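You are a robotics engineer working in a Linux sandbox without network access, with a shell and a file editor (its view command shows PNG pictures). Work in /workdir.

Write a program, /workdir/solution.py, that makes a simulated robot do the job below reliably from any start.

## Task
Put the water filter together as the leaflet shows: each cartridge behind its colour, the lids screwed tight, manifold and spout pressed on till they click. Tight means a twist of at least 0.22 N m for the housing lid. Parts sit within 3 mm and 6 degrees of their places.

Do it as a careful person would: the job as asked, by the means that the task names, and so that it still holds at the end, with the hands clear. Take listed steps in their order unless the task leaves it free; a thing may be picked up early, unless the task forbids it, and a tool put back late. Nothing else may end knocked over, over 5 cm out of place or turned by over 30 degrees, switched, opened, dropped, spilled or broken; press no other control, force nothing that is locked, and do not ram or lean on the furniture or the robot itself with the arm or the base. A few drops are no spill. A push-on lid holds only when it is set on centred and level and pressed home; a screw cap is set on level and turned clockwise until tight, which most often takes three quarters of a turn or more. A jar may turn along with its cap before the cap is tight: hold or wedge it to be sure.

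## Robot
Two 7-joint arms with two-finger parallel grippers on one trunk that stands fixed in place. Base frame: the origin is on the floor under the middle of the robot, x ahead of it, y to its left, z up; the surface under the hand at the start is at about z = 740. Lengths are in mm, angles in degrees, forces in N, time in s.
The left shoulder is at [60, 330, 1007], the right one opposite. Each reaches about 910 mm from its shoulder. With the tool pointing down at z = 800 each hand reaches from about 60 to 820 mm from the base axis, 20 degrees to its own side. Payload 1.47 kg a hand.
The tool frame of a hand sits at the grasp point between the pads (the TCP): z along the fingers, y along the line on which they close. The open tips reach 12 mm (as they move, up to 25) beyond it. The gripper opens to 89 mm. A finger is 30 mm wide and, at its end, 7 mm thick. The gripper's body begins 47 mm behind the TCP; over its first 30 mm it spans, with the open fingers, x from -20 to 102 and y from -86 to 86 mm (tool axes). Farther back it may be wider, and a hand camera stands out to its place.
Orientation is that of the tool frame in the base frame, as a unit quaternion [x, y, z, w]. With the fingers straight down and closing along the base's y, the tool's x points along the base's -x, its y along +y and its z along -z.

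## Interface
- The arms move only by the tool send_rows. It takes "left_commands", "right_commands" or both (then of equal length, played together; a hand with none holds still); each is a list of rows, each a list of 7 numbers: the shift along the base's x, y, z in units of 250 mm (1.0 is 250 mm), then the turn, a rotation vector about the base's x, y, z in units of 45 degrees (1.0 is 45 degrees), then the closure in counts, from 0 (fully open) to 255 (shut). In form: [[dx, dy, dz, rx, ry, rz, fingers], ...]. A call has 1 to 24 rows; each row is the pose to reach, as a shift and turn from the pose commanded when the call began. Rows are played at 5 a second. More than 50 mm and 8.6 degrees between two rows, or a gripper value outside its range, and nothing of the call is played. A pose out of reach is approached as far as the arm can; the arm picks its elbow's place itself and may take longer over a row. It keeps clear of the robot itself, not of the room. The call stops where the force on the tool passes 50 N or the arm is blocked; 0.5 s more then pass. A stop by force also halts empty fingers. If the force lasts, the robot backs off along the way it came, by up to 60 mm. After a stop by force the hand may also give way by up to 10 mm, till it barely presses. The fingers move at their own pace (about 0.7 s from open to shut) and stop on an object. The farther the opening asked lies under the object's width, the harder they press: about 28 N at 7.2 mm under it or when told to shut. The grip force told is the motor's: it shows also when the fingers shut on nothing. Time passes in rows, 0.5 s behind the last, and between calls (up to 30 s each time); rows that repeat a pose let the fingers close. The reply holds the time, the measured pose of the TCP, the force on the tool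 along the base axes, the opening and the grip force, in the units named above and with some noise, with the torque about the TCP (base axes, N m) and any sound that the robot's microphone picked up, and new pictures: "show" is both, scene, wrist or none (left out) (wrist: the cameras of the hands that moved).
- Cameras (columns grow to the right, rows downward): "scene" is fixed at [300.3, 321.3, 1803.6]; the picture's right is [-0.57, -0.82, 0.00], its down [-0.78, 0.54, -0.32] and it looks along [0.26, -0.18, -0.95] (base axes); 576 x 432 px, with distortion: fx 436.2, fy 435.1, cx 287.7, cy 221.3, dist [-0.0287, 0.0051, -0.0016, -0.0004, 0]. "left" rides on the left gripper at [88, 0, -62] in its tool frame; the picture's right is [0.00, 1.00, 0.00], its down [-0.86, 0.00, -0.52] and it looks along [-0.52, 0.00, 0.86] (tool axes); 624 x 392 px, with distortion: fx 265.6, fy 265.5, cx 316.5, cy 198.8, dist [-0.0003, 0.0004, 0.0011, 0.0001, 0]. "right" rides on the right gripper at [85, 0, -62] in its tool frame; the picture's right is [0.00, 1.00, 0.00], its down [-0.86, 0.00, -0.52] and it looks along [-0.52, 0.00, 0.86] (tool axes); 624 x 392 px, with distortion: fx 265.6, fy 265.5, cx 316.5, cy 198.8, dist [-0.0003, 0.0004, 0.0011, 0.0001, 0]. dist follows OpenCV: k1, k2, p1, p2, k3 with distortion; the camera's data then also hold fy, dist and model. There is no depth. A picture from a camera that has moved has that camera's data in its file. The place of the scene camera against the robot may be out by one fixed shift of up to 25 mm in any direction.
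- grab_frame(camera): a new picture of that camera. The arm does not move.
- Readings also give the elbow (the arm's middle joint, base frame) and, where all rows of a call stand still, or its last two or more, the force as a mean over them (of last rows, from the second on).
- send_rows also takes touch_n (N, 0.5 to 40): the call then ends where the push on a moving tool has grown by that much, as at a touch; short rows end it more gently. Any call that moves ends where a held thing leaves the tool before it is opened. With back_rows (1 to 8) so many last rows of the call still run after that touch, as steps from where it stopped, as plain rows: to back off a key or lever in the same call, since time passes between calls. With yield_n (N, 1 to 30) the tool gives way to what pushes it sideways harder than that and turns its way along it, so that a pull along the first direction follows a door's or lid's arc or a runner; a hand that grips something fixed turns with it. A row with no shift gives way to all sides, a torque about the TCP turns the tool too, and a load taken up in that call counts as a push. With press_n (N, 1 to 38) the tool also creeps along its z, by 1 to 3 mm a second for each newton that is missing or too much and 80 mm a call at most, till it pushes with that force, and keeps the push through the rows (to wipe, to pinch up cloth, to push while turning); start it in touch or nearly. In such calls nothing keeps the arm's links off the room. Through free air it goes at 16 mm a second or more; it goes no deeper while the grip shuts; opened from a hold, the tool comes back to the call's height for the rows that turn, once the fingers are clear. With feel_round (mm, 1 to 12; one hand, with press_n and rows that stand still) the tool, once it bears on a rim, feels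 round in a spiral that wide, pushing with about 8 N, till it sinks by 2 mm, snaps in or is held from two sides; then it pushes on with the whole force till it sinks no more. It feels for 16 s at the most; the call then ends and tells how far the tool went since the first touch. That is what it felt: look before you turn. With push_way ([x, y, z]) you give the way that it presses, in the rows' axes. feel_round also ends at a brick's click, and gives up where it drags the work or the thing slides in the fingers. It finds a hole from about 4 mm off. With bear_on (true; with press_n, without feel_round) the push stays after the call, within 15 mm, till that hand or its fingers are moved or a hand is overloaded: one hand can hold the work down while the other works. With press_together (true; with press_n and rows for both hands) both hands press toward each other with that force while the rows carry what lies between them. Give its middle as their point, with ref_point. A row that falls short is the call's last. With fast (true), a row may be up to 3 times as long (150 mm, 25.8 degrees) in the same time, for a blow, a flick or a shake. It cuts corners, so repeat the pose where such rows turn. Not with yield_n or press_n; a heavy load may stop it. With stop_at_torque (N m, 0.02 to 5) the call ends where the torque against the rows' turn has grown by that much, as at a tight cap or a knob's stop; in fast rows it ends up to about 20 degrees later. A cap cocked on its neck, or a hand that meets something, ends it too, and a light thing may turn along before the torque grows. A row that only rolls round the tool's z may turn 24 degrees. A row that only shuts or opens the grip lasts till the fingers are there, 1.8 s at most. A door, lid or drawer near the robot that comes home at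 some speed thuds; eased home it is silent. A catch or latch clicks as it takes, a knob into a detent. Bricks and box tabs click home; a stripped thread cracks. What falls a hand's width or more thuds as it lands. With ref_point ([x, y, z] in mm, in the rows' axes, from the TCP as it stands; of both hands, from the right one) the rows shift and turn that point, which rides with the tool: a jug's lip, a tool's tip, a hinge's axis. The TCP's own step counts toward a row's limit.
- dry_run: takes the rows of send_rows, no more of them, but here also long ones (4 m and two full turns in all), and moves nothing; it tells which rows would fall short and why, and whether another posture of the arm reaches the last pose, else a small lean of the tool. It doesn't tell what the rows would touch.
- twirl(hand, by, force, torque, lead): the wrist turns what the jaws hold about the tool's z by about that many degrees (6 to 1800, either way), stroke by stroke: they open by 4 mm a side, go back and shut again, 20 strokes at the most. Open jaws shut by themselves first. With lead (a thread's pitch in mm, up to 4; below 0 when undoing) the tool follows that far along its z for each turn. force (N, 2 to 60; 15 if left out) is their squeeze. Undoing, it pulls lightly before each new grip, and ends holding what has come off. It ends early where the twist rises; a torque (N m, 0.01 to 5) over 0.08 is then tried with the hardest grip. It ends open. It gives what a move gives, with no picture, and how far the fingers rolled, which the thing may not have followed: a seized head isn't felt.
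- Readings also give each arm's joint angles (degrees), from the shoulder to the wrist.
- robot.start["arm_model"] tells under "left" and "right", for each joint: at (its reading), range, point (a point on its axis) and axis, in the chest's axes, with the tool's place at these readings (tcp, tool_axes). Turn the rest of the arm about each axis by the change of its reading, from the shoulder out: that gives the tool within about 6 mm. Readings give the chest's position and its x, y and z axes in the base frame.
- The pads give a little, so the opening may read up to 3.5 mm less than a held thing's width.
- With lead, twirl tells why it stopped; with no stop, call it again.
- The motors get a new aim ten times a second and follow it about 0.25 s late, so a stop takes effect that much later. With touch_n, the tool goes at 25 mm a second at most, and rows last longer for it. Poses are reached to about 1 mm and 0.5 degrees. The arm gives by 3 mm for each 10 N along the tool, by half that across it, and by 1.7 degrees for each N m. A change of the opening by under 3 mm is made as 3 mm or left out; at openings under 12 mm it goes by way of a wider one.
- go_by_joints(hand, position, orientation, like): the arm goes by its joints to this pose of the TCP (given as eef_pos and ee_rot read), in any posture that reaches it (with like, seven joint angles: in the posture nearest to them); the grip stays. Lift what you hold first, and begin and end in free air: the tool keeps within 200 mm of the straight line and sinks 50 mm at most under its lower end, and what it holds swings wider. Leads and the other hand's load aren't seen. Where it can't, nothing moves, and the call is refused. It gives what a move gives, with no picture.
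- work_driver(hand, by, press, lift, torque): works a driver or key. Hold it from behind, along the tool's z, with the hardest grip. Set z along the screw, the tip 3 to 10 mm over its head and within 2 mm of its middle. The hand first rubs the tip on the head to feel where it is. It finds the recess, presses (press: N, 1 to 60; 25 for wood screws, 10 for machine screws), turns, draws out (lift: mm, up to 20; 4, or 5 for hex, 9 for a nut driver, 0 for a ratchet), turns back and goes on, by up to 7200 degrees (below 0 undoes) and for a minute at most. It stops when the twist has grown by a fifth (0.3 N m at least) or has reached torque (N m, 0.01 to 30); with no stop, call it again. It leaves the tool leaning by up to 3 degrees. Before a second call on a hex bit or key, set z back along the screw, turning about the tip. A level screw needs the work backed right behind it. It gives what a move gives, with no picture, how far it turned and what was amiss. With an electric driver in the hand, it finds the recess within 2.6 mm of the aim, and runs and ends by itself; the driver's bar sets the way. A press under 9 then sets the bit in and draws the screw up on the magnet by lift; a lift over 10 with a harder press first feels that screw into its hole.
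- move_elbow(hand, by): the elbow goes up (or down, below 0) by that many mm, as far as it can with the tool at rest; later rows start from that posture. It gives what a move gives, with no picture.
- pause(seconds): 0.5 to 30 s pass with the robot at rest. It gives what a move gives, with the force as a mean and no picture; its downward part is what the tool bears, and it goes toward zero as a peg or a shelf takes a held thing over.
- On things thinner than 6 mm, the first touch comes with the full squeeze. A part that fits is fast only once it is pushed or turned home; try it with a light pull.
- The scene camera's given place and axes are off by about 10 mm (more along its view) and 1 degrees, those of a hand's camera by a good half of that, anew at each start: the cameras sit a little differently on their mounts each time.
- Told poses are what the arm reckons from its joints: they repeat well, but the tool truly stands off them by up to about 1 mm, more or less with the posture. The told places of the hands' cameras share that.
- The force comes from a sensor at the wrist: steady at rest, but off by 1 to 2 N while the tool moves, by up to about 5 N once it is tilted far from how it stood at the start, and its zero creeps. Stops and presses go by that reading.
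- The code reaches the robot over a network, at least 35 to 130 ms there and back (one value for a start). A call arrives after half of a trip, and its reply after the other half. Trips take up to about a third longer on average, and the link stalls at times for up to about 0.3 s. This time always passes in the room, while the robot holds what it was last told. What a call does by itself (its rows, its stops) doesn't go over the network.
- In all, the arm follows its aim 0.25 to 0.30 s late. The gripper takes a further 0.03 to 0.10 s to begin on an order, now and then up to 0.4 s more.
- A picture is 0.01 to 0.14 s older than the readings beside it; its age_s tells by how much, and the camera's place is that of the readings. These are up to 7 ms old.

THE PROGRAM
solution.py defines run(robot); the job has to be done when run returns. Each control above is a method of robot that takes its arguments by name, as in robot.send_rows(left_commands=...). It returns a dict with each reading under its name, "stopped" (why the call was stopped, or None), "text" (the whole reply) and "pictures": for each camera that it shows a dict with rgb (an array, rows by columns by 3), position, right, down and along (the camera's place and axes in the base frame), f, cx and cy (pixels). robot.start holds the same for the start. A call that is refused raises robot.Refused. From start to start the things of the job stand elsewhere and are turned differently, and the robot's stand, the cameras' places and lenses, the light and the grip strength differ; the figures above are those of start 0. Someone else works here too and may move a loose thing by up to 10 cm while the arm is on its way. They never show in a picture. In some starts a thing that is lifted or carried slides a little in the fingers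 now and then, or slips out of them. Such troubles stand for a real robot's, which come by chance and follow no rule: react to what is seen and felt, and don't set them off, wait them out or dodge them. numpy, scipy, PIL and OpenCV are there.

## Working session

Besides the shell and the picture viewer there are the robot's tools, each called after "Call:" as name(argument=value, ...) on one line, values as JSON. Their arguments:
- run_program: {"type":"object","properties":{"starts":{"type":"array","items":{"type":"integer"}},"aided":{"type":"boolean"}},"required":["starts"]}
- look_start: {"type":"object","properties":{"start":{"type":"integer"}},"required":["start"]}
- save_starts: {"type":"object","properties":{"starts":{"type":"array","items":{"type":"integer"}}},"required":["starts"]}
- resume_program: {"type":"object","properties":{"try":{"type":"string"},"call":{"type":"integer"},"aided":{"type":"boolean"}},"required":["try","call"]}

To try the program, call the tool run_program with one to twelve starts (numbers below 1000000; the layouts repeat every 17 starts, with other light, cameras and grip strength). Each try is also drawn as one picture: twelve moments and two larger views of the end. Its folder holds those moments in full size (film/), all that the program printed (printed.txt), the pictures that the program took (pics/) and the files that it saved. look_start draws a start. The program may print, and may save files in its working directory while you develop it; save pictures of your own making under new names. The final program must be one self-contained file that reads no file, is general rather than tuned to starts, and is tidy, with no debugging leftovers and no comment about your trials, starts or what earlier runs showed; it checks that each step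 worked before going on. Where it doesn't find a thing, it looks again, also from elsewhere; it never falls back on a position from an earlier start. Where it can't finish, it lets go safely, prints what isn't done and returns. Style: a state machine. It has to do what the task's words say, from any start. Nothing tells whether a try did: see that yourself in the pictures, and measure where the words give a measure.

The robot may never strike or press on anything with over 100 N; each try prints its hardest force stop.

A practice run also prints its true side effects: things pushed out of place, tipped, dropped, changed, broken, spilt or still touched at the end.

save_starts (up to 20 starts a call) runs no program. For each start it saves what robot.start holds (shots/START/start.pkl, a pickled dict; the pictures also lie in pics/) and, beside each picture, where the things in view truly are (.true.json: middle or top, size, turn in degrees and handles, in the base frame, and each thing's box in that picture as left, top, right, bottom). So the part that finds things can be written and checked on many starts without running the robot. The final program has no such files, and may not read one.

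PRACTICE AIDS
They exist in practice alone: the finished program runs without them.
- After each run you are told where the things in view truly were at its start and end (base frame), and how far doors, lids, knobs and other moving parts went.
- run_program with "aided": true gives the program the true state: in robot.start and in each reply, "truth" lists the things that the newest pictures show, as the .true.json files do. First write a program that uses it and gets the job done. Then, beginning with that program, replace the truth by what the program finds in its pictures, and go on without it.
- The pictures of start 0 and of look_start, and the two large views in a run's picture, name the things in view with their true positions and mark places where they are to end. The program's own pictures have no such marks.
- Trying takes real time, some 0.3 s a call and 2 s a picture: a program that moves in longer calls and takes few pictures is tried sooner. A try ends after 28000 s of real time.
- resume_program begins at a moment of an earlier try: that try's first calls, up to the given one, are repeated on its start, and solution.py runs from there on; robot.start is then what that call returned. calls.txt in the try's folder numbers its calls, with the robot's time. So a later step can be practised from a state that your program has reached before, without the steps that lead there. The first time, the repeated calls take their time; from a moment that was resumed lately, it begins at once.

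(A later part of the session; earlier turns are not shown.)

```bash
cd /workdir && cat src/b_vision.py; cat t18.py; cat devrun.py; cat sm.sh
```

```text
from src.a_motion import *  # dev


def box_corners(low, high):
    return np.array(list(itertools.product(*zip(low, high))), float)


def gripper_pieces(opening):
    """The gripper and the wrist as convex pieces in the tool frame: fingers and their links first."""
    half, tip = opening / 2, tip_length(opening)
    elbow = np.interp(opening, [0, 44, 88], [50, 71, 87]), -np.interp(opening, [0, 44, 88], [40, 48, 70])
    pieces = []
    for side in (1, -1):
        flip = np.array([1, side, 1])
        pieces.append(flip * box_corners([-15, half, tip - 10], [15, half + 7, tip]))
        pieces.append(flip * box_corners([-15, half, tip - 42], [15, half + 14, tip - 10]))
        pieces.append(flip * np.array([(x, *corner) for x in (-12, 12) for corner in
                                       ((half + 15, tip - 40), elbow, (50, elbow[1] - 25), (half - 2, -47),
                                        (half, tip - 40))]))
    pieces.append(box_corners([-30, -54, -160], [32, 54, -47]))
    pieces.append(box_corners([74, -14, -100], [112, 14, -62]))
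    pieces.append(box_corners([-58, -18, -120], [-30, 18, -80]))
    pieces.append(box_corners([-50, -50, -330], [50, 50, -160]))
    return pieces


# ---------------------------------------------------------------------------------------------
# Pictures
# ---------------------------------------------------------------------------------------------

def ramp(x, low, high):
    return np.clip((x - low) / (high - low), 0, 1)


class View:
    """A hand camera's picture, with the tool's pose when it was taken."""

    def __init__(self, picture, arm):
        self.arm = arm
        axes = np.array([picture['right'], picture['down'], picture['along']], float).T
        self.tool = Pose(arm.pose.p, Rotation.from_matrix(axes @ CAMERA.R.T).as_matrix())
        self.rgb = cv2.GaussianBlur(np.asarray(picture['rgb'], np.float32), (0, 0), 0.6)
        self.focus = np.array([picture['f'], picture.get('fy', picture['f'])], float)
        self.middle = np.array([picture['cx'], picture['cy']], float)
        self.distortion = np.array(picture.get('dist', np.zeros(5)), float)
        self.clear = np.zeros(self.rgb.shape[:2], np.float32)       # 1 where the room is in sight
        self.clear[3:-3, 3:-3] = 1
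        for piece in gripper_pieces(arm.opening)[:6]:
            self.hide(arm.camera.inverse() @ piece)

    @property
    def camera(self):
        return self.tool @ self.arm.camera

    def pixels(self, points):
        """Where points given in the camera's frame show in the picture."""
        depth = np.maximum(points[..., 2], 1.0)
        x, y = np.clip(points[..., 0] / depth, -3, 3), np.clip(points[..., 1] / depth, -3, 3)
        k1, k2, p1, p2, _ = self.distortion
        r2 = x * x + y * y
        scale = 1 + r2 * (k1 + k2 * r2)
        return np.stack([x * scale + 2 * p1 * x * y + p2 * (r2 + 2 * x * x),
                         y * scale + 2 * p2 * x * y + p1 * (r2 + 2 * y * y)], -1) * self.focus + self.middle

    def project(self, points):
        return self.pixels(self.camera.inverse() @ points)

    def sample(self, image, pixels):
        flat = pixels.reshape(-1, 2).astype(np.float32)
        padded = np.resize(flat, (-(-len(flat) // 512), 512, 2))
        values = cv2.remap(image, padded, None, cv2.INTER_LINEAR)
        return values.reshape(-1, *image.shape[2:])[:len(flat)].reshape(pixels.shape[:-1] + image.shape[2:])

    def maps(self):
        """How far each pixel is of each colour, from 0 to 1."""
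        rgb = cv2.GaussianBlur(self.rgb, (0, 0), 0.5) / self.arm.white + 0.02
        light = rgb[..., 1]
        r, b = np.log(rgb[..., 0] / light), np.log(rgb[..., 2] / light)
        tint = np.hypot(r + 0.02, b - 0.03)
        red = ramp(r + b, 0.2, 0.55) * ramp(rgb[..., 0], 0.1, 0.2)
        grey = np.log(light)
        return {'red': cv2.dilate(red, np.ones((3, 3))),
                'redness': (self.rgb / self.arm.white) @ np.float32([150, -250, 100]),
                'tealness': (self.rgb / self.arm.white) @ np.float32([-150, 150, 0]),
                'orange': ramp(-b, 0.25, 0.4) * ramp(r, 0.15, 0.25),
                'blue': ramp(b, 0.12, 0.25) * ramp(-r, 0.15, 0.3),
                'bluish': cv2.dilate(ramp(b, 0.06, 0.12) * ramp(b - r, 0.15, 0.3), np.ones((3, 3))),
                'teal': ramp(-r - np.abs(b), 0.06, 0.14),
                'white': ramp(-tint, -0.14, -0.09) * ramp(light, 0.36, 0.5),
                'black': ramp(-tint, -0.25, -0.15) * ramp(-light, -0.7, -0.58),
                'hole': ramp(cv2.dilate(grey, np.ones((9, 9))) - grey, 0.25, 0.6),
                'metal': cv2.dilate(ramp(cv2.morphologyEx(grey, cv2.MORPH_GRADIENT, np.ones((5, 5))), 0.15, 0.35)
                                    * ramp(r, -0.12, -0.04) * ramp(-np.abs(b), -0.25, -0.15), np.ones((5, 5))),
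                'vivid': (self.rgb / self.arm.white) @ np.float32([[80, 300, 0], [80, -300, -300], [80, 0, 300]]),
                'rgb': self.rgb}

    def hide(self, corners):
        """Rules out what lies behind a convex thing, given in the camera's frame."""
        hull = cv2.convexHull(self.pixels(corners).astype(np.int32))
        cv2.fillConvexPoly(self.clear, hull, 0)
        cv2.polylines(self.clear, [hull], True, 0, 5)


def look(arm):
    """A picture, taken after a still row so that the arm is at rest."""
    return View(arm.stay(show='wrist')['pictures'][arm.name], arm)


def level_grid(middle, radius, step):
    """Points on a level square; rows run along y and columns along x."""
    span = np.arange(-radius, radius + step / 2, step)
    return middle + span[None, :, None] * X + span[:, None, None] * Y


# ---------------------------------------------------------------------------------------------
# Fitting outlines to edges
# ---------------------------------------------------------------------------------------------
# An outline is an array with one row for each point: its place, and the way the edge runs there.

def circle(middle, radius, count=32, facing=0.0, spread=180.0):
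    angles = np.radians(facing + spread * (2 * (np.arange(count) + 0.5) / count - 1))
    c, s = np.cos(angles), np.sin(angles)
    return np.c_[np.add(middle, radius * np.c_[c, s, 0 * c]), -s, c, 0 * c]


def line(a, b, count=8):
    return np.c_[np.linspace(a, b, count), np.tile(unit(np.subtract(b, a)), (count, 1))]


def flanks(foot, radius, height, eye, count=8):
    """The two lines along which an upright cylinder is seen to end."""
    way = eye - foot
    half = math.degrees(math.acos(min(radius / max(norm(way[:2]), 1e-6), 1.0)))
    ends = [foot + radius * heading(bearing(way) + sign * half) for sign in (1, -1)]
    return np.vstack([line(end, end + Z * height, count) for end in ends])


def cylinder(radius, height, eye):
    """The border of an upright cylinder against what lies behind it."""
    ends = [circle(Z * z, radius, 12, bearing(eye) + 180 * beyond, 65)
            for z, beyond in ((0, eye[2] < 0), (height, eye[2] > height))]
    return np.vstack([*ends, flanks(Z * 5, radius, height - 10, eye, round(height / 7))])


def find_edges(view, place, outline, reach, signal):
    """The strongest edge within `reach` pixels of each outline point.

    A signal of one channel counts only where it is higher to the left of the outline.
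    """
    points = outline[:, :3]
    at = view.pixels(place @ points)
    along = view.pixels(place @ (points + 0.1 * outline[:, 3:])) - at
    along /= np.maximum(np.linalg.norm(along, axis=1, keepdims=True), 1e-9)
    across = along[:, ::-1] * [-1, 1]
    offsets = np.arange(-reach - 1, reach + 1.01, 0.5)
    spots = at[:, None] + offsets[:, None] * across[:, None]
    profile = sum(view.sample(view.maps[signal], spots + k * along[:, None]) for k in (-1, 0, 1)) / 3
    profile = profile.reshape(len(at), len(offsets), -1)
    fall = profile[:, :-2] - profile[:, 2:]
    slope = fall[..., 0] if fall.shape[2] == 1 else np.linalg.norm(fall, axis=2)
    before, here, after = slope[:, :-2], slope[:, 1:-1], slope[:, 2:]
    offsets = offsets[2:-2]
    worth = here * ((here >= before) & (here > after)) * np.exp(-0.7 * (offsets / reach) ** 2)
    rows, best = np.arange(len(at)), worth.argmax(1)
    before, here, after = before[rows, best], here[rows, best], after[rows, best]
    offset = offsets[best] + 0.25 * (after - before) / np.maximum(2 * here - before - after, 1e-6)
    seen = view.sample(view.clear, at) > 0.5
    found = seen & (worth[rows, best] > 2.5)
    return points[found], (at + offset[:, None] * across)[found], across[found], seen.sum()


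def fit(placing, spread, outline, views, reaches=(5, 3, 2, 1.5), signal='rgb'):
    """Adjusts some unknowns until an outline lies on the pictures' edges.

    placing(x, view) is the thing's pose in that view's camera, spread the doubt of each unknown
    and outline(eye) the thing's edges as seen from a point in its own frame. Gives the unknowns
    and the share of the outline that lies on an edge.
    """
    spread = np.array(spread, float)
    free = np.eye(len(spread))[spread > 0] * spread
    y = np.zeros(len(free))

    def misses(y):
        return np.concatenate([((view.pixels(placing(y @ free, view) @ points) - at) * across).sum(1)
                               for view, (points, at, across, _) in zip(views, edges)])

    for reach in reaches:
        places = [placing(y @ free, view) for view in views]
        edges = [find_edges(view, place, outline(place.inverse().p), reach, signal)
                 for view, place in zip(views, places)]
        scale = 0.25 * reach
        for _ in range(5):
            miss = misses(y)
            slopes = np.array([misses(y + 1e-3 * e) - miss for e in np.eye(len(y))]) / 1e-3
            weighted = slopes / (1 + (miss / scale) ** 2)
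            y = y - np.linalg.solve(weighted @ slopes.T + np.eye(len(y)), weighted @ miss + y)
    seen = sum(edge[3] for edge in edges)
    return y @ free, np.sum(np.abs(misses(y)) < 0.7) / max(seen, 30)


def refine(pose, spread, outline, views, **options):
    """Fits the pose of a thing at rest."""
    step, quality = fit(lambda x, view: view.camera.inverse() @ pose.nudged(x), spread, outline, views, **options)
    return pose.nudged(step), quality
from dev import *
CASES={'061_start58':90,'061_start60':90,'061_start63':90,'061_start64':90,'061_start66':180,'061_start67':90,'060_start51':180}
def views(r): return [lv(f) for f in sorted(glob.glob(f'runs/{r}/v*seek_manifold.pkl'))[-4:]]
def truepose(r,vs):
    t=[now(v,'manifold') for v in vs]; t=[x for x in t if x][-1][0]
    opts=[Pose(t['centre'],turn(Z*t['yaw'])@turn(X*roll))@Pose(-21*Z) for roll in ((90,-90) if CASES[r]==90 else (180,))]
    S=[(x,0,7) for x in (-115,-30,55,115)]
    return min(opts,key=lambda p:np.mean([np.mean((lambda c:c[:,0]/(c[:,2]+1))(v.sample(v.rgb,v.project(p@S)))) for v in vs]))
if __name__=='__main__':
  for r in CASES:
    vs=views(r); p=truepose(r,vs); print(r,p.p.round())
    for name,pts in (('sock',[(x,0,7) for x in (-115,-30,55,115)]),('body',[(x,0,21) for x in (-80,-60,0,20,85)]),('gap',[(x,0,3) for x in (-80,-60,0,20,85)])):
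        out=[]
        for v in vs:
            at=v.project(p@pts); ok=v.sample(v.clear,at)>.5; rgb=v.sample(v.rgb,at)[ok]/v.arm.white+.02
            if ok.any(): out.append(np.median(np.c_[rgb[:,1],np.log(rgb[:,0]/rgb[:,1]),np.log(rgb[:,2]/rgb[:,1])],0).round(2))
        print('  ',name,*out,[round(agreement(vs,c,(p@pts)[None])[0],2) for c in ('white','black','bluish')])
# dev wrapper: logs states, saves views with truth
import sys, pickle, time
sys.path.insert(0, '/workdir')
import src.f_job as J, src.b_vision as V
from src.f_job import *
np.set_printoptions(suppress=True, linewidth=200, precision=1)
LOG = open('log.txt', 'w')
def log(*a): print(*a, file=LOG, flush=True)
class Spy:
    def __init__(s, robot): s.r = robot; s.start = robot.start; s.Refused = robot.Refused; s.n = 0; s.truth = None; s.t = 0; s.quiet = 0; s.verbose = False; s.f = 0
    def __getattr__(s, name):
        f = getattr(s.r, name)
        def g(**kw):
            r = f(**kw); s.n += 1; s.t = r.get('time', s.t)
            if r.get('pictures'): s.truth = r.get('truth')
            if r.get('heard'): log(f'   #{s.n} heard', r['heard'], s.f)
            s.f = (r.get('left_ft_force'), r.get('right_ft_force'))
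            if s.verbose and name == 'send_rows':
                h = 'left' if 'left_commands' in kw else 'right'; log('      ', s.n, r[h + '_eef_pos'], r[h + '_ft_force'], r[h + '_opening'], (r['stopped'] or '')[:50])
            if 'feel_round' in kw: log('   felt', {k: v for k, v in r.items() if not k.startswith(('left', 'right', 'chest', 'pict', 'text', 'truth'))})
            if r['stopped'] and 'touch_n' not in kw: log(f'   #{s.n} {name} stopped:', r['stopped'][:110], r.get('fingers rolled', ''))
            for h in ('left', 'right'):
                j = r.get(h + '_joint angles')
                if j is not None and abs(j[2]) > 70 and s.n > s.quiet: s.quiet = s.n + 30; log(f'   #{s.n} posture', h, j)
            if 'out of reach' in r['text'] and name != 'move_elbow': log(f'   #{s.n} short', r['text'][max(0, r['text'].find('out of reach') - 80):][:200].replace('\n', ' '))
            return r
        return g
def tru(job, p, dz=0):
    T = job.left.robot.truth
    key = {'white cartridge': 'sediment', 'black cartridge': 'carbon', 'orange cartridge': 'mineral', 'lid': 'housing lid'}.get(job.part.name, job.part.name)
    T = [t for t in T or [] if key in t['name']]
    if not T: return ''
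    c = p @ {'Cartridge': [0, 0, 50], 'Ring': [0, 0, 0], 'Lid': [0, 0, 26.5], 'Manifold': [0, 0, 21], 'Spout': [33, 0, 49.3]}[type(job.part).__name__]
    t = min(T, key=lambda t: norm(c - t['centre']))
    return f"err {c - t['centre']} tilt {p.tilt:.1f}/{t['tilt']}"
def save(job, n):
    arms = {a.name: (a.camera, a.white, a.width) for a in (job.left, job.right)}
    pickle.dump(dict(arms=arms, arm=job.arm.name, parked=[a.name for a in job.parked], bases={a.name: b for a, b in job.bases.items()}, trays={a.name: b for a, b in job.trays.items()},
        loose={p.name: v for p, v in job.loose.items()}, held=job.held, chosen=job.chosen, done=[s.done for s in job.steps], step=job.steps.index(job.step) if job.step in job.steps else 0, stepid=str(job.step), leaflet=job.leaflet, dones={str(s): s.done for s in job.steps}, now=job.now,
        readings={k: v for k, v in job.left.readings.items() if k.startswith(('left_', 'right_'))}), open(f'j{n:04d}_{job.now}.pk', 'wb'))
def restore(job, f, readings=False):
    d = pickle.load(open(f, 'rb')); A = {'left': job.left, 'right': job.right}
    for n, (c, w, wd) in d['arms'].items(): A[n].camera, A[n].white, A[n].width = c, w, wd
    job.arm = A[d['arm']]; job.parked = {A[n] for n in d['parked']}; job.bases = {A[n]: b for n, b in d['bases'].items()}; job.trays = {A[n]: b for n, b in d['trays'].items()}
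    for p in job.loose: job.loose[p] = d['loose'][p.name]
    job.held, job.chosen = d['held'], d['chosen']
    for s, x in zip(job.steps, d['done']): s.done = x
    job.step = job.steps[d['step']] if d['step'] < len(job.steps) else job.steps[0]; job.leaflet = d.get('leaflet') or (job.bases and job.base @ Pose(195 * Y))
    if 'dones' in d:
        for s in job.steps: s.done = d['dones'].get(str(s), False)
        job.step = ([s for s in job.steps if str(s) == d['stepid']] + [job.step])[0]
    if readings: job.left.readings.update(d['readings'])
    return d['now']
def run(robot, resume=None, state=None, skip=(), stop=None, most=0, verbose=('drag', 'feel_in'), drop=(), goon=False):
    spy = Spy(robot); job = Job(spy); k = [0]
    rng = np.random.default_rng(int(1000 * abs(robot.start['left_eef_pos'][0]) + sum(p['rgb'].sum() for p in robot.start.get('pictures', {}).values())) % 2 ** 31)
    if drop == 'mix': skip, drop = [((3,4,5,6,7,8,9,10),(0,1,2)), ((3,4,5,6,7,8,9,10),(0,1,2)), ((0,1,2,3,4,5,9,10),(6,7,8)), ((0,1,2,3,4,5),(10,)), ((0,1,2,3,4,5),(10,))][int(rng.integers(5))]
    todrop = [job.steps[i] for i in drop]; follow = Arm.follow
    def dropping(arm, way, **kw):
        if job.now == 'align' and job.held and job.step in todrop and len(way) > 4:
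            todrop.remove(job.step); n = int(rng.integers(2, len(way) - 1)); a = max(0, n - 4)
            if a: follow(arm, way[:a + 1])
            st = way[a]; leg = way[a + 1:n + 2]; c = int((FULLY_OPEN - job.part.gape - 8) / 0.347)
            rows = [[*map(float, (q.p - st.p) / 250), *map(float, turn_vector(q.R @ st.R.T) / 45), 255 if i < len(leg) - 2 else c] for i, q in enumerate(leg)]
            arm.command('send_rows', **{arm.name + '_commands': rows + rows[-1:] * 2}); log('   DROPPED at', arm.pose.p, n, len(way))
            arm.set_width(0); return False
        return follow(arm, way, **kw)
    Arm.follow = dropping
    def look(arm):
        pic = arm.stay(show='wrist')['pictures'][arm.name]; v = View(pic, arm); k[0] += 1
        d = dict(pic); d.update(tcp=arm.pose.p, quat=arm.read('ee_rot'), arm=arm.name, opening=arm.opening, truth=spy.truth, camera=arm.camera, white=arm.white, held=job.held, part=job.part.name, state=job.now, base=job.bases.get(arm), x=job.step.x)
        pickle.dump(d, open(f'v{spy.n:04d}_{job.now}_{job.part.name.split()[0]}.pkl', 'wb')); return v
    J.look = look; J.print = lambda *a: log('   >', *a)
    for name in ('survey', 'find', 'sweep', 'pick', 'align', 'put_down', 'set_on', 'screw', 'press', 'check', 'recover', 'finish', 'level_ring', 'seek', 'drag', 'feel_in', 'regrip', 'lift_off'):
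        if not hasattr(job, name): continue
        def wrap_(f, name=name):
            def g():
                job.now = name; spy.verbose = name in verbose; save(job, spy.n); log(f'#{spy.n} {spy.t:.0f}s {name} [{job.step}]')
                try: nxt = f()
                except Trouble as e: log('   TROUBLE', e, job.arm.name, job.arm.pose.p, job.arm.opening); raise
                a = job.arm
                if name == 'survey': log('  ', {p.name: [q.p.round().tolist() for q in v] for p, v in job.loose.items()}, [t.p for t in job.trays.values()])
                if name == 'find' and job.chosen: log('  ', a.name, job.chosen.p, tru(job, job.chosen))
                if name == 'pick' and job.held: log('   tool', job.shunned[-1].p, 'lean', yaw_and_lean(job.shunned[-1].R)[1], 'twist', round(a.twist(job.shunned[-1])), 'opening', a.opening, 'held', job.held.p)
                if name in ('set_on', 'feel_in') and job.held: log('   foot', a.pose @ job.held.p - job.step.place(job.base, job.part.seat).p)
                if name == 'seek': log('   loose', [(q.p.round().tolist(), round(q.tilt), tru(job, q)) for q in job.loose[job.part]])
                if name == 'check': log('   q', round(job.quality, 2), 'off', job.chosen.p - job.step.place(job.base, job.part.home).p, tru(job, job.chosen), 'high', round(bearing(-job.chosen.R[:, 2]) - job.grip_side) % 360)
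                if name == 'align' and job.held: job.grip_side = bearing(a.pose.p - a.pose @ job.held.p)
                if most and spy.n > most: return job.finish
                if stop and stop(job): return job.finish
                return nxt
            return g
        setattr(job, name, wrap_(getattr(job, name)))
    mh = job.measure_hold
    def measure_hold(view):
        h0 = job.held; r = mh(view); h = job.held
        log('   hold', h.p, 'd', h.p - h0.p, turn_vector(h.R @ h0.R.T), 'before', tru(job, view.tool @ h0), 'after', tru(job, view.tool @ h), round(r,2)); return r
    job.measure_hold = measure_hold
    job.steps = [s for i, s in enumerate(job.steps) if i not in skip]
    job.now = ''; job.grip_side = 0
    if robot.start.get('time', 0) > 1:
        import glob
        def dist(f):
            r = pickle.load(open(f, 'rb'))['readings']
            return sum(norm(np.subtract(r[k], robot.start[k])) for k in ('left_eef_pos', 'right_eef_pos', 'left_joint angles', 'right_joint angles') if k in robot.start)
        resume = min(sorted(glob.glob(f'/workdir/runs/{resume}*/j*.pk')), key=dist); log('resume', resume, dist(resume))
        now = restore(job, resume); first = [getattr(job, state or now)]; sv = job.survey; job.survey = lambda: (first.pop() if first else sv)()
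    job.run()
    while goon and any(not s.done for s in job.steps):
        log('   GAVE UP', job.step); job.steps.remove(job.step); job.lost_at = None; job.survey = job.next_step
        job.step = Step(job.part, job.step.x); job.run()
#!/bin/bash
# summary of a run
for d in runs/$1_start*; do echo "== $d $(tail -1 $d/log.txt | cut -c1-110)"; grep -E "TROUBLE|drag \\[|feel_in \\[|lift_off \\[|short|put_down \\[|thud|crack|left the tool|blocked|force on the tool pass" $d/log.txt | cut -c1-${2:-130} | head -${3:-8}; done
```

Call:
run_program(starts=[100,101,102,103,104,105,106,107,108,109,110,111])

```text
start 100: the program ran to its end; ended at 1089 s after 540 calls; force stops 0; side effects: none; picture: runs/062_start100/film.png
truly, at the start (base frame, mm): water filter base middle [561.0, 197.0, 817.0], turned -93.0 degrees; sediment cartridge middle [627.0, 541.0, 796.0], turned -81.0 degrees; sealing ring middle [512.0, 658.0, 753.0], turned 134.0 degrees; carbon cartridge middle [629.0, 443.0, 796.0], turned 92.0 degrees; sealing ring middle [499.0, 500.0, 755.0], turned 13.0 degrees; mineral cartridge middle [645.0, 593.0, 796.0], turned -90.0 degrees; sealing ring middle [432.0, 353.0, 742.0], turned 158.0 degrees; housing lid middle [536.0, -13.0, 772.0], turned 121.0 degrees; housing lid middle [510.0, -110.0, 772.0], turned -90.0 degrees; housing lid middle [534.0, -198.0, 772.0], turned 127.0 degrees; pipe manifold middle [600.0, -110.0, 767.0], turned -90.0 degrees; swivel spout middle [675.0, -106.0, 795.0], turned -180.0 degrees; filter lid tray middle [585.0, -110.0, 758.0], turned -90.0 degrees; cartridge tray middle [585.0, 510.0, 748.0], turned -90.0 degrees
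truly, at the end (base frame, mm): water filter base middle [559.0, 197.0, 817.0], turned -95.0 degrees; sediment cartridge middle [575.0, 301.0, 820.0], turned -115.0 degrees; sealing ring middle [563.0, 133.0, 837.0], turned 52.0 degrees; carbon cartridge middle [570.0, 216.0, 820.0], turned 66.0 degrees; sealing ring middle [570.0, 217.0, 837.0], turned -85.0 degrees; sealing ring middle [577.0, 302.0, 837.0], turned 159.0 degrees; housing lid middle [569.0, 217.0, 866.0], turned -66.0 degrees; housing lid middle [576.0, 301.0, 866.0], turned 23.0 degrees; housing lid middle [563.0, 132.0, 866.0], turned -57.0 degrees; pipe manifold middle [567.0, 187.0, 902.0], turned -95.0 degrees; swivel spout middle [525.0, 74.0, 959.0], turned -94.0 degrees; cartridge tray middle [585.0, 510.0, 748.0], turned -90.0 degrees
sealing ring on housing 3: it slipped out of the fingers
lid on housing 1: it slipped out of the fingers
lid on housing 1: it is not where it was seen
lid on housing 1: it is not where it was seen
The water filter is put together.

start 101: the program ran to its end; ended at 962 s after 482 calls; force stops 0; side effects: none; picture: runs/062_start101/film.png
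truly, at the start (base frame, mm): water filter base middle [497.0, 112.0, 817.0], turned -90.0 degrees; sediment cartridge middle [595.0, 410.0, 796.0], turned -90.0 degrees; sealing ring middle [490.0, 570.0, 751.0], turned -61.0 degrees; carbon cartridge middle [614.0, 305.0, 796.0], turned 123.0 degrees; sealing ring middle [444.0, 413.0, 754.0], turned -129.0 degrees; mineral cartridge middle [614.0, 461.0, 796.0], turned -96.0 degrees; sealing ring middle [623.0, 180.0, 742.0], turned 117.0 degrees; housing lid middle [455.0, -105.0, 772.0], turned -92.0 degrees; housing lid middle [453.0, -188.0, 772.0], turned -92.0 degrees; housing lid middle [451.0, -271.0, 772.0], turned -92.0 degrees; pipe manifold middle [543.0, -191.0, 767.0], turned -92.0 degrees; swivel spout middle [618.0, -189.0, 795.0], turned 179.0 degrees; cartridge tray middle [535.0, 410.0, 748.0], turned -90.0 degrees; filter lid tray middle [528.0, -190.0, 758.0], turned -92.0 degrees
truly, at the end (base frame, mm): water filter base middle [493.0, 112.0, 817.0], turned -89.0 degrees; sediment cartridge middle [501.0, 216.0, 820.0], turned -118.0 degrees; sealing ring middle [501.0, 216.0, 837.0], turned -117.0 degrees; carbon cartridge middle [502.0, 133.0, 820.0], turned 105.0 degrees; sealing ring middle [503.0, 48.0, 837.0], turned -160.0 degrees; mineral cartridge middle [504.0, 47.0, 820.0], turned -140.0 degrees; sealing ring middle [502.0, 133.0, 837.0], turned 79.0 degrees; housing lid middle [503.0, 47.0, 866.0], turned 81.0 degrees; housing lid middle [502.0, 132.0, 866.0], turned 139.0 degrees; housing lid middle [501.0, 217.0, 866.0], turned 124.0 degrees; pipe manifold middle [503.0, 102.0, 902.0], turned -89.0 degrees; swivel spout middle [471.0, -13.0, 959.0], turned -89.0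 degrees; cartridge tray middle [535.0, 410.0, 748.0], turned -90.0 degrees
lid on housing 2: it is not where it was seen
lid on housing 2: it is not where it was seen
The water filter is put together.

start 102: the program ran to its end; ended at 1015 s after 490 calls; force stops 0; side effects: none; picture: runs/062_start102/film.png
truly, at the start (base frame, mm): water filter base middle [575.0, 155.0, 817.0], turned -92.0 degrees; sediment cartridge middle [714.0, 459.0, 796.0], turned 179.0 degrees; sealing ring middle [535.0, 516.0, 753.0], turned -47.0 degrees; carbon cartridge middle [695.0, 377.0, 796.0], turned -90.0 degrees; sealing ring middle [491.0, 352.0, 754.0], turned 102.0 degrees; mineral cartridge middle [698.0, 625.0, 790.0], turned -11.0 degrees; sealing ring middle [600.0, 359.0, 753.0], turned -48.0 degrees; housing lid middle [560.0, -77.0, 772.0], turned -90.0 degrees; housing lid middle [560.0, -160.0, 772.0], turned -90.0 degrees; housing lid middle [560.0, -243.0, 772.0], turned -90.0 degrees; pipe manifold middle [650.0, -160.0, 767.0], turned -90.0 degrees; swivel spout middle [725.0, -156.0, 795.0], turned -180.0 degrees; filter lid tray middle [635.0, -160.0, 758.0], turned -90.0 degrees; cartridge tray middle [635.0, 460.0, 748.0], turned -90.0 degrees
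truly, at the end (base frame, mm): water filter base middle [575.0, 155.0, 817.0], turned -92.0 degrees; sediment cartridge middle [587.0, 261.0, 820.0], turned 159.0 degrees; sealing ring middle [584.0, 174.0, 837.0], turned -119.0 degrees; carbon cartridge middle [585.0, 174.0, 820.0], turned -122.0 degrees; sealing ring middle [588.0, 260.0, 837.0], turned 35.0 degrees; mineral cartridge middle [581.0, 90.0, 820.0], turned -62.0 degrees; sealing ring middle [581.0, 89.0, 837.0], turned 50.0 degrees; housing lid middle [588.0, 259.0, 866.0], turned 67.0 degrees; housing lid middle [585.0, 174.0, 866.0], turned 50.0 degrees; housing lid middle [582.0, 89.0, 866.0], turned 97.0 degrees; pipe manifold middle [584.0, 144.0, 902.0], turned -92.0 degrees; swivel spout middle [546.0, 31.0, 959.0], turned -92.0 degrees; cartridge tray middle [635.0, 460.0, 748.0], turned -90.0 degrees
lid on housing 3: it is not where it was seen
lid on housing 3: it is not where it was seen
The water filter is put together.

start 103: the program ran to its end; ended at 960 s after 468 calls; force stops 0; side effects: none; picture: runs/062_start103/film.png
truly, at the start (base frame, mm): water filter base middle [570.0, -1.0, 817.0], turned -82.0 degrees; sediment cartridge middle [645.0, 310.0, 796.0], turned -90.0 degrees; sealing ring middle [442.0, 142.0, 742.0], turned 10.0 degrees; carbon cartridge middle [645.0, 227.0, 796.0], turned -90.0 degrees; sealing ring middle [714.0, 402.0, 758.0], turned -147.0 degrees; mineral cartridge middle [645.0, 393.0, 796.0], turned -90.0 degrees; sealing ring middle [617.0, 479.0, 742.0], turned 15.0 degrees; housing lid middle [483.0, -229.0, 772.0], turned -88.0 degrees; housing lid middle [486.0, -312.0, 772.0], turned -88.0 degrees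; housing lid middle [489.0, -395.0, 772.0], turned -88.0 degrees; pipe manifold middle [576.0, -308.0, 767.0], turned -88.0 degrees; swivel spout middle [650.0, -302.0, 795.0], turned -178.0 degrees; cartridge tray middle [585.0, 310.0, 748.0], turned -90.0 degrees; filter lid tray middle [561.0, -309.0, 758.0], turned -88.0 degrees
truly, at the end (base frame, mm): water filter base middle [568.0, -2.0, 817.0], turned -81.0 degrees; sediment cartridge middle [560.0, 104.0, 820.0], turned -109.0 degrees; sealing ring middle [560.0, 103.0, 837.0], turned 19.0 degrees; carbon cartridge middle [573.0, 19.0, 820.0], turned -109.0 degrees; sealing ring middle [587.0, -64.0, 837.0], turned 153.0 degrees; mineral cartridge middle [587.0, -64.0, 820.0], turned -121.0 degrees; sealing ring middle [574.0, 20.0, 837.0], turned -22.0 degrees; housing lid middle [574.0, 19.0, 866.0], turned 101.0 degrees; housing lid middle [560.0, 103.0, 866.0], turned 131.0 degrees; housing lid middle [587.0, -65.0, 866.0], turned 121.0 degrees; pipe manifold middle [578.0, -11.0, 902.0], turned -81.0 degrees; swivel spout middle [564.0, -129.0, 959.0], turned -81.0 degrees; filter lid tray middle [560.0, -309.0, 758.0], turned -88.0 degrees
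sealing ring on housing 2: it is not where it was seen
sealing ring on housing 2: it is not where it was seen
The water filter is put together.

start 104: the program ran to its end; ended at 895 s after 462 calls; force stops 0; side effects: none; picture: runs/062_start104/film.png
truly, at the start (base frame, mm): water filter base middle [499.0, 55.0, 817.0], turned -91.0 degrees; sediment cartridge middle [595.0, 360.0, 796.0], turned -90.0 degrees; sealing ring middle [660.0, 496.0, 753.0], turned -169.0 degrees; carbon cartridge middle [605.0, 295.0, 796.0], turned 25.0 degrees; sealing ring middle [393.0, 414.0, 755.0], turned -104.0 degrees; mineral cartridge middle [595.0, 443.0, 796.0], turned -90.0 degrees; sealing ring middle [630.0, 213.0, 753.0], turned 170.0 degrees; housing lid middle [460.0, -177.0, 772.0], turned -90.0 degrees; housing lid middle [460.0, -260.0, 772.0], turned -90.0 degrees; housing lid middle [474.0, -354.0, 772.0], turned 149.0 degrees; pipe manifold middle [550.0, -260.0, 767.0], turned -90.0 degrees; swivel spout middle [625.0, -256.0, 795.0], turned -180.0 degrees; filter lid tray middle [535.0, -260.0, 758.0], turned -90.0 degrees; cartridge tray middle [535.0, 360.0, 748.0], turned -90.0 degrees
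truly, at the end (base frame, mm): water filter base middle [499.0, 54.0, 817.0], turned -92.0 degrees; sediment cartridge middle [510.0, 158.0, 820.0], turned -142.0 degrees; sealing ring middle [505.0, -12.0, 837.0], turned 45.0 degrees; carbon cartridge middle [508.0, 74.0, 820.0], turned -9.0 degrees; mineral cartridge middle [506.0, -11.0, 820.0], turned -140.0 degrees; sealing ring middle [508.0, 73.0, 837.0], turned 79.0 degrees; housing lid middle [506.0, -12.0, 866.0], turned 98.0 degrees; housing lid middle [511.0, 158.0, 866.0], turned 120.0 degrees; housing lid middle [509.0, 73.0, 866.0], turned 8.0 degrees; pipe manifold middle [508.0, 43.0, 902.0], turned -92.0 degrees; swivel spout middle [471.0, -72.0, 959.0], turned -90.0 degrees; cartridge tray middle [535.0, 360.0, 748.0], turned -90.0 degrees
The water filter is put together.

start 105: the program ran to its end; ended at 972 s after 478 calls; force stops 0; side effects: none; picture: runs/062_start105/film.png
truly, at the start (base frame, mm): water filter base middle [572.0, 160.0, 817.0], turned -94.0 degrees; sediment cartridge middle [632.0, 481.0, 796.0], turned -70.0 degrees; sealing ring middle [636.0, 635.0, 742.0], turned 162.0 degrees; carbon cartridge middle [628.0, 365.0, 796.0], turned 31.0 degrees; sealing ring middle [763.0, 517.0, 742.0], turned -45.0 degrees; mineral cartridge middle [645.0, 543.0, 796.0], turned -90.0 degrees; sealing ring middle [501.0, 584.0, 758.0], turned -178.0 degrees; housing lid middle [489.0, -89.0, 772.0], turned 84.0 degrees; housing lid middle [507.0, -166.0, 772.0], turned -89.0 degrees; housing lid middle [509.0, -249.0, 772.0], turned -89.0 degrees; pipe manifold middle [597.0, -164.0, 767.0], turned -89.0 degrees; swivel spout middle [672.0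, -159.0, 795.0], turned -179.0 degrees; filter lid tray middle [582.0, -164.0, 758.0], turned -89.0 degrees; cartridge tray middle [585.0, 460.0, 748.0], turned -90.0 degrees
truly, at the end (base frame, mm): water filter base middle [567.0, 160.0, 817.0], turned -95.0 degrees; sediment cartridge middle [585.0, 263.0, 820.0], turned -96.0 degrees; sealing ring middle [579.0, 180.0, 837.0], turned 116.0 degrees; carbon cartridge middle [578.0, 178.0, 820.0], turned 8.0 degrees; sealing ring middle [570.0, 94.0, 837.0], turned 149.0 degrees; mineral cartridge middle [571.0, 95.0, 820.0], turned -146.0 degrees; sealing ring middle [585.0, 263.0, 837.0], turned 157.0 degrees; housing lid middle [586.0, 264.0, 866.0], turned -151.0 degrees; housing lid middle [578.0, 179.0, 866.0], turned 58.0 degrees; housing lid middle [571.0, 94.0, 866.0], turned 112.0 degrees; pipe manifold middle [576.0, 149.0, 902.0], turned -95.0 degrees; swivel spout middle [532.0, 37.0, 959.0], turned -94.0 degrees; cartridge tray middle [585.0, 460.0, 748.0], turned -90.0 degrees
The water filter is put together.

start 106: the program ran to its end; ended at 918 s after 451 calls; force stops 0; side effects: none; picture: runs/062_start106/film.png
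truly, at the start (base frame, mm): water filter base middle [574.0, 50.0, 817.0], turned -97.0 degrees; sediment cartridge middle [629.0, 342.0, 796.0], turned -115.0 degrees; sealing ring middle [544.0, 525.0, 742.0], turned -15.0 degrees; carbon cartridge middle [642.0, 247.0, 796.0], turned 162.0 degrees; sealing ring middle [429.0, 348.0, 757.0], turned -29.0 degrees; mineral cartridge middle [630.0, 438.0, 796.0], turned -91.0 degrees; sealing ring middle [734.0, 340.0, 742.0], turned 173.0 degrees; housing lid middle [506.0, -179.0, 772.0], turned -91.0 degrees; housing lid middle [504.0, -262.0, 772.0], turned -91.0 degrees; housing lid middle [503.0, -345.0, 772.0], turned -91.0 degrees; pipe manifold middle [594.0, -264.0, 767.0], turned -91.0 degrees; swivel spout middle [669.0, -262.0, 795.0], turned 179.0 degrees; filter lid tray middle [579.0, -263.0, 758.0], turned -91.0 degrees; cartridge tray middle [568.0, 357.0, 748.0], turned -91.0 degrees
truly, at the end (base frame, mm): water filter base middle [571.0, 50.0, 817.0], turned -98.0 degrees; sediment cartridge middle [595.0, 151.0, 820.0], turned -133.0 degrees; sealing ring middle [595.0, 152.0, 837.0], turned -63.0 degrees; carbon cartridge middle [582.0, 69.0, 820.0], turned 137.0 degrees; sealing ring middle [570.0, -15.0, 837.0], turned -119.0 degrees; mineral cartridge middle [571.0, -14.0, 820.0], turned -138.0 degrees; sealing ring middle [583.0, 68.0, 837.0], turned 28.0 degrees; housing lid middle [594.0, 153.0, 866.0], turned 51.0 degrees; housing lid middle [570.0, -16.0, 866.0], turned 109.0 degrees; housing lid middle [582.0, 68.0, 866.0], turned 113.0 degrees; pipe manifold middle [578.0, 39.0, 902.0], turned -98.0 degrees; swivel spout middle [529.0, -71.0, 959.0], turned -97.0 degrees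; cartridge tray middle [568.0, 357.0, 748.0], turned -91.0 degrees
The water filter is put together.

start 107: the program ran to its end; ended at 943 s after 459 calls; force stops 0; side effects: none; picture: runs/062_start107/film.png
truly, at the start (base frame, mm): water filter base middle [557.0, 190.0, 817.0], turned -88.0 degrees; sediment cartridge middle [649.0, 499.0, 796.0], turned -135.0 degrees; sealing ring middle [574.0, 603.0, 753.0], turned 101.0 degrees; carbon cartridge middle [645.0, 427.0, 796.0], turned -90.0 degrees; sealing ring middle [433.0, 354.0, 751.0], turned 50.0 degrees; mineral cartridge middle [645.0, 593.0, 796.0], turned -90.0 degrees; sealing ring middle [519.0, 692.0, 742.0], turned -172.0 degrees; housing lid middle [511.0, -8.0, 772.0], turned -20.0 degrees; housing lid middle [510.0, -110.0, 772.0], turned -90.0 degrees; housing lid middle [495.0, -212.0, 772.0], turned 2.0 degrees; pipe manifold middle [600.0, -110.0, 767.0], turned -90.0 degrees; swivel spout middle [675.0, -106.0, 795.0], turned -180.0 degrees; filter lid tray middle [585.0, -110.0, 758.0], turned -90.0 degrees; cartridge tray middle [585.0, 510.0, 748.0], turned -90.0 degrees
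truly, at the end (base frame, mm): water filter base middle [556.0, 190.0, 817.0], turned -88.0 degrees; sediment cartridge middle [563.0, 296.0, 820.0], turned -159.0 degrees; sealing ring middle [567.0, 126.0, 837.0], turned -80.0 degrees; carbon cartridge middle [565.0, 210.0, 820.0], turned -121.0 degrees; sealing ring middle [563.0, 296.0, 837.0], turned 40.0 degrees; sealing ring middle [566.0, 211.0, 837.0], turned 124.0 degrees; housing lid middle [562.0, 295.0, 866.0], turned 134.0 degrees; housing lid middle [565.0, 210.0, 866.0], turned 114.0 degrees; housing lid middle [567.0, 126.0, 866.0], turned -178.0 degrees; pipe manifold middle [566.0, 180.0, 902.0], turned -88.0 degrees; swivel spout middle [536.0, 64.0, 959.0], turned -88.0 degrees; cartridge tray middle [585.0, 510.0, 748.0], turned -90.0 degrees
The water filter is put together.

start 108: the program ran to its end; ended at 943 s after 458 calls; force stops 0; side effects: none; picture: runs/062_start108/film.png
truly, at the start (base frame, mm): water filter base middle [452.0, 198.0, 817.0], turned -91.0 degrees; sediment cartridge middle [545.0, 510.0, 796.0], turned -90.0 degrees; sealing ring middle [472.0, 658.0, 753.0], turned 77.0 degrees; carbon cartridge middle [563.0, 410.0, 796.0], turned 134.0 degrees; sealing ring middle [340.0, 274.0, 742.0], turned 12.0 degrees; mineral cartridge middle [545.0, 593.0, 796.0], turned -90.0 degrees; sealing ring middle [487.0, 420.0, 748.0], turned 75.0 degrees; housing lid middle [437.0, -30.0, 772.0], turned -115.0 degrees; housing lid middle [410.0, -110.0, 772.0], turned -90.0 degrees; housing lid middle [410.0, -193.0, 772.0], turned -90.0 degrees; pipe manifold middle [500.0, -110.0, 767.0], turned -90.0 degrees; swivel spout middle [575.0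, -106.0, 795.0], turned -180.0 degrees; filter lid tray middle [485.0, -110.0, 758.0], turned -90.0 degrees; cartridge tray middle [485.0, 510.0, 748.0], turned -90.0 degrees; water filter leaflet middle [769.0, 227.0, 873.0], turned -91.0 degrees
truly, at the end (base frame, mm): water filter base middle [453.0, 199.0, 817.0], turned -91.0 degrees; sediment cartridge middle [464.0, 304.0, 820.0], turned -123.0 degrees; sealing ring middle [461.0, 134.0, 837.0], turned -13.0 degrees; carbon cartridge middle [462.0, 219.0, 820.0], turned 99.0 degrees; sealing ring middle [464.0, 305.0, 837.0], turned 18.0 degrees; mineral cartridge middle [461.0, 134.0, 820.0], turned -142.0 degrees; sealing ring middle [461.0, 220.0, 837.0], turned -29.0 degrees; housing lid middle [464.0, 304.0, 866.0], turned 61.0 degrees; housing lid middle [461.0, 134.0, 866.0], turned 68.0 degrees; housing lid middle [462.0, 219.0, 866.0], turned 129.0 degrees; pipe manifold middle [462.0, 189.0, 902.0], turned -91.0 degrees; swivel spout middle [426.0, 74.0, 959.0], turned -91.0 degrees; cartridge tray middle [485.0, 510.0, 748.0], turned -90.0 degrees
The water filter is put together.

start 109: the program ran to its end; ended at 995 s after 486 calls; force stops 0; side effects: none; picture: runs/062_start109/film.png
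truly, at the start (base frame, mm): water filter base middle [576.0, 38.0, 817.0], turned -91.0 degrees; sediment cartridge middle [645.0, 360.0, 796.0], turned -90.0 degrees; sealing ring middle [434.0, 292.0, 752.0], turned 74.0 degrees; carbon cartridge middle [662.0, 253.0, 796.0], turned 45.0 degrees; sealing ring middle [477.0, 441.0, 754.0], turned 48.0 degrees; mineral cartridge middle [646.0, 413.0, 796.0], turned 18.0 degrees; sealing ring middle [724.0, 355.0, 757.0], turned -155.0 degrees; housing lid middle [513.0, -163.0, 772.0], turned -63.0 degrees; housing lid middle [510.0, -260.0, 772.0], turned -90.0 degrees; housing lid middle [510.0, -343.0, 772.0], turned -90.0 degrees; pipe manifold middle [600.0, -260.0, 767.0], turned -90.0 degrees; swivel spout middle [675.0, -256.0, 795.0], turned -180.0 degrees; cartridge tray middle [585.0, 360.0, 748.0], turned -90.0 degrees; filter lid tray middle [585.0, -260.0, 758.0], turned -90.0 degrees
truly, at the end (base frame, mm): water filter base middle [574.0, 39.0, 817.0], turned -90.0 degrees; sediment cartridge middle [583.0, 145.0, 820.0], turned -145.0 degrees; sealing ring middle [583.0, 143.0, 837.0], turned -98.0 degrees; carbon cartridge middle [583.0, 59.0, 820.0], turned 25.0 degrees; sealing ring middle [583.0, 58.0, 837.0], turned -36.0 degrees; mineral cartridge middle [583.0, -26.0, 820.0], turned -33.0 degrees; sealing ring middle [584.0, -26.0, 837.0], turned -156.0 degrees; housing lid middle [583.0, -26.0, 866.0], turned 147.0 degrees; housing lid middle [583.0, 59.0, 866.0], turned 100.0 degrees; housing lid middle [584.0, 144.0, 866.0], turned 130.0 degrees; pipe manifold middle [583.0, 29.0, 902.0], turned -90.0 degrees; swivel spout middle [549.0, -85.0, 959.0], turned -92.0 degrees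; cartridge tray middle [585.0, 360.0, 748.0], turned -90.0 degrees
The water filter is put together.

start 110: the program ran to its end; ended at 1114 s after 531 calls; force stops 0; side effects: none; picture: runs/062_start110/film.png
truly, at the start (base frame, mm): water filter base middle [631.0, 99.0, 817.0], turned -94.0 degrees; sediment cartridge middle [730.0, 445.0, 796.0], turned 35.0 degrees; sealing ring middle [845.0, 398.0, 751.0], turned 77.0 degrees; carbon cartridge middle [745.0, 327.0, 796.0], turned -90.0 degrees; sealing ring middle [829.0, 500.0, 754.0], turned -73.0 degrees; mineral cartridge middle [700.0, 640.0, 790.0], turned -36.0 degrees; sealing ring middle [717.0, 516.0, 754.0], turned 79.0 degrees; housing lid middle [588.0, -132.0, 772.0], turned -86.0 degrees; housing lid middle [594.0, -215.0, 772.0], turned -86.0 degrees; housing lid middle [599.0, -297.0, 772.0], turned -86.0 degrees; pipe manifold middle [683.0, -209.0, 767.0], turned -86.0 degrees; swivel spout middle [758.0, -200.0, 795.0], turned -176.0 degrees
truly, at the end (base frame, mm): water filter base middle [630.0, 100.0, 817.0], turned -94.0 degrees; sediment cartridge middle [645.0, 205.0, 820.0], turned 11.0 degrees; sealing ring middle [640.0, 120.0, 837.0], turned -33.0 degrees; carbon cartridge middle [640.0, 120.0, 820.0], turned -102.0 degrees; sealing ring middle [635.0, 33.0, 837.0], turned -157.0 degrees; mineral cartridge middle [635.0, 34.0, 820.0], turned -91.0 degrees; sealing ring middle [646.0, 204.0, 837.0], turned 32.0 degrees; housing lid middle [646.0, 204.0, 866.0], turned 60.0 degrees; housing lid middle [640.0, 119.0, 866.0], turned -20.0 degrees; housing lid middle [635.0, 34.0, 866.0], turned 118.0 degrees; pipe manifold middle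 [638.0, 89.0, 902.0], turned -94.0 degrees; swivel spout middle [597.0, -24.0, 959.0], turned -93.0 degrees
sealing ring on housing 3: it is not where it was seen
The water filter is put together.

start 111: the program ran to its end; ended at 908 s after 449 calls; force stops 0; side effects: none; picture: runs/062_start111/film.png
truly, at the start (base frame, mm): water filter base middle [435.0, 160.0, 817.0], turned -90.0 degrees; sediment cartridge middle [523.0, 465.0, 796.0], turned 18.0 degrees; sealing ring middle [457.0, 566.0, 758.0], turned 89.0 degrees; carbon cartridge middle [543.0, 377.0, 796.0], turned -89.0 degrees; sealing ring middle [363.0, 465.0, 755.0], turned 149.0 degrees; mineral cartridge middle [535.0, 549.0, 796.0], turned -72.0 degrees; sealing ring middle [361.0, 364.0, 756.0], turned 141.0 degrees; housing lid middle [404.0, -72.0, 772.0], turned -94.0 degrees; housing lid middle [398.0, -155.0, 772.0], turned -94.0 degrees; housing lid middle [392.0, -238.0, 772.0], turned -94.0 degrees; pipe manifold middle [488.0, -161.0, 767.0], turned -94.0 degrees; swivel spout middle [563.0, -162.0, 795.0], turned 176.0 degrees; cartridge tray middle [482.0, 459.0, 748.0], turned -89.0 degrees; filter lid tray middle [473.0, -160.0, 758.0], turned -94.0 degrees; water filter leaflet middle [748.0, 163.0, 873.0], turned -94.0 degrees
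truly, at the end (base frame, mm): water filter base middle [429.0, 162.0, 817.0], turned -89.0 degrees; sealing ring middle [438.0, 182.0, 837.0], turned 39.0 degrees; carbon cartridge middle [438.0, 182.0, 820.0], turned -121.0 degrees; sealing ring middle [439.0, 97.0, 837.0], turned -12.0 degrees; mineral cartridge middle [439.0, 98.0, 820.0], turned -132.0 degrees; housing lid middle [439.0, 97.0, 866.0], turned 86.0 degrees; housing lid middle [437.0, 182.0, 866.0], turned 129.0 degrees; housing lid middle [435.0, 267.0, 866.0], turned -31.0 degrees; pipe manifold middle [438.0, 152.0, 902.0], turned -89.0 degrees; swivel spout middle [407.0, 36.0, 959.0], turned -88.0 degrees; cartridge tray middle [482.0, 459.0, 748.0], turned -89.0 degrees
The water filter is put together.
```

```bash
cd /workdir && cp solution.py fallback_062.py && ls runs/062_start111 runs/062_start111/film | head -60; cat runs/062_start111/printed.txt | head -20; ls runs/062_start111/pics | wc -l; tail -5 runs/062_start111/calls.txt | cut -c1-200
```

```text
runs/062_start111:
calls.txt
film
film.png
pics
printed.txt
solution.py

runs/062_start111/film:
00_0s.png
01_34s.png
02_58s.png
03_97s.png
04_123s.png
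05_171s.png
06_215s.png
07_301s.png
08_372s.png
09_644s.png
10_799s.png
11_908s.png
The water filter is put together.
170
445 901.0 s send_rows
446 901.8 s send_rows
447 903.3 s send_rows
448 904.1 s send_rows
449 907.6 s send_rows
```

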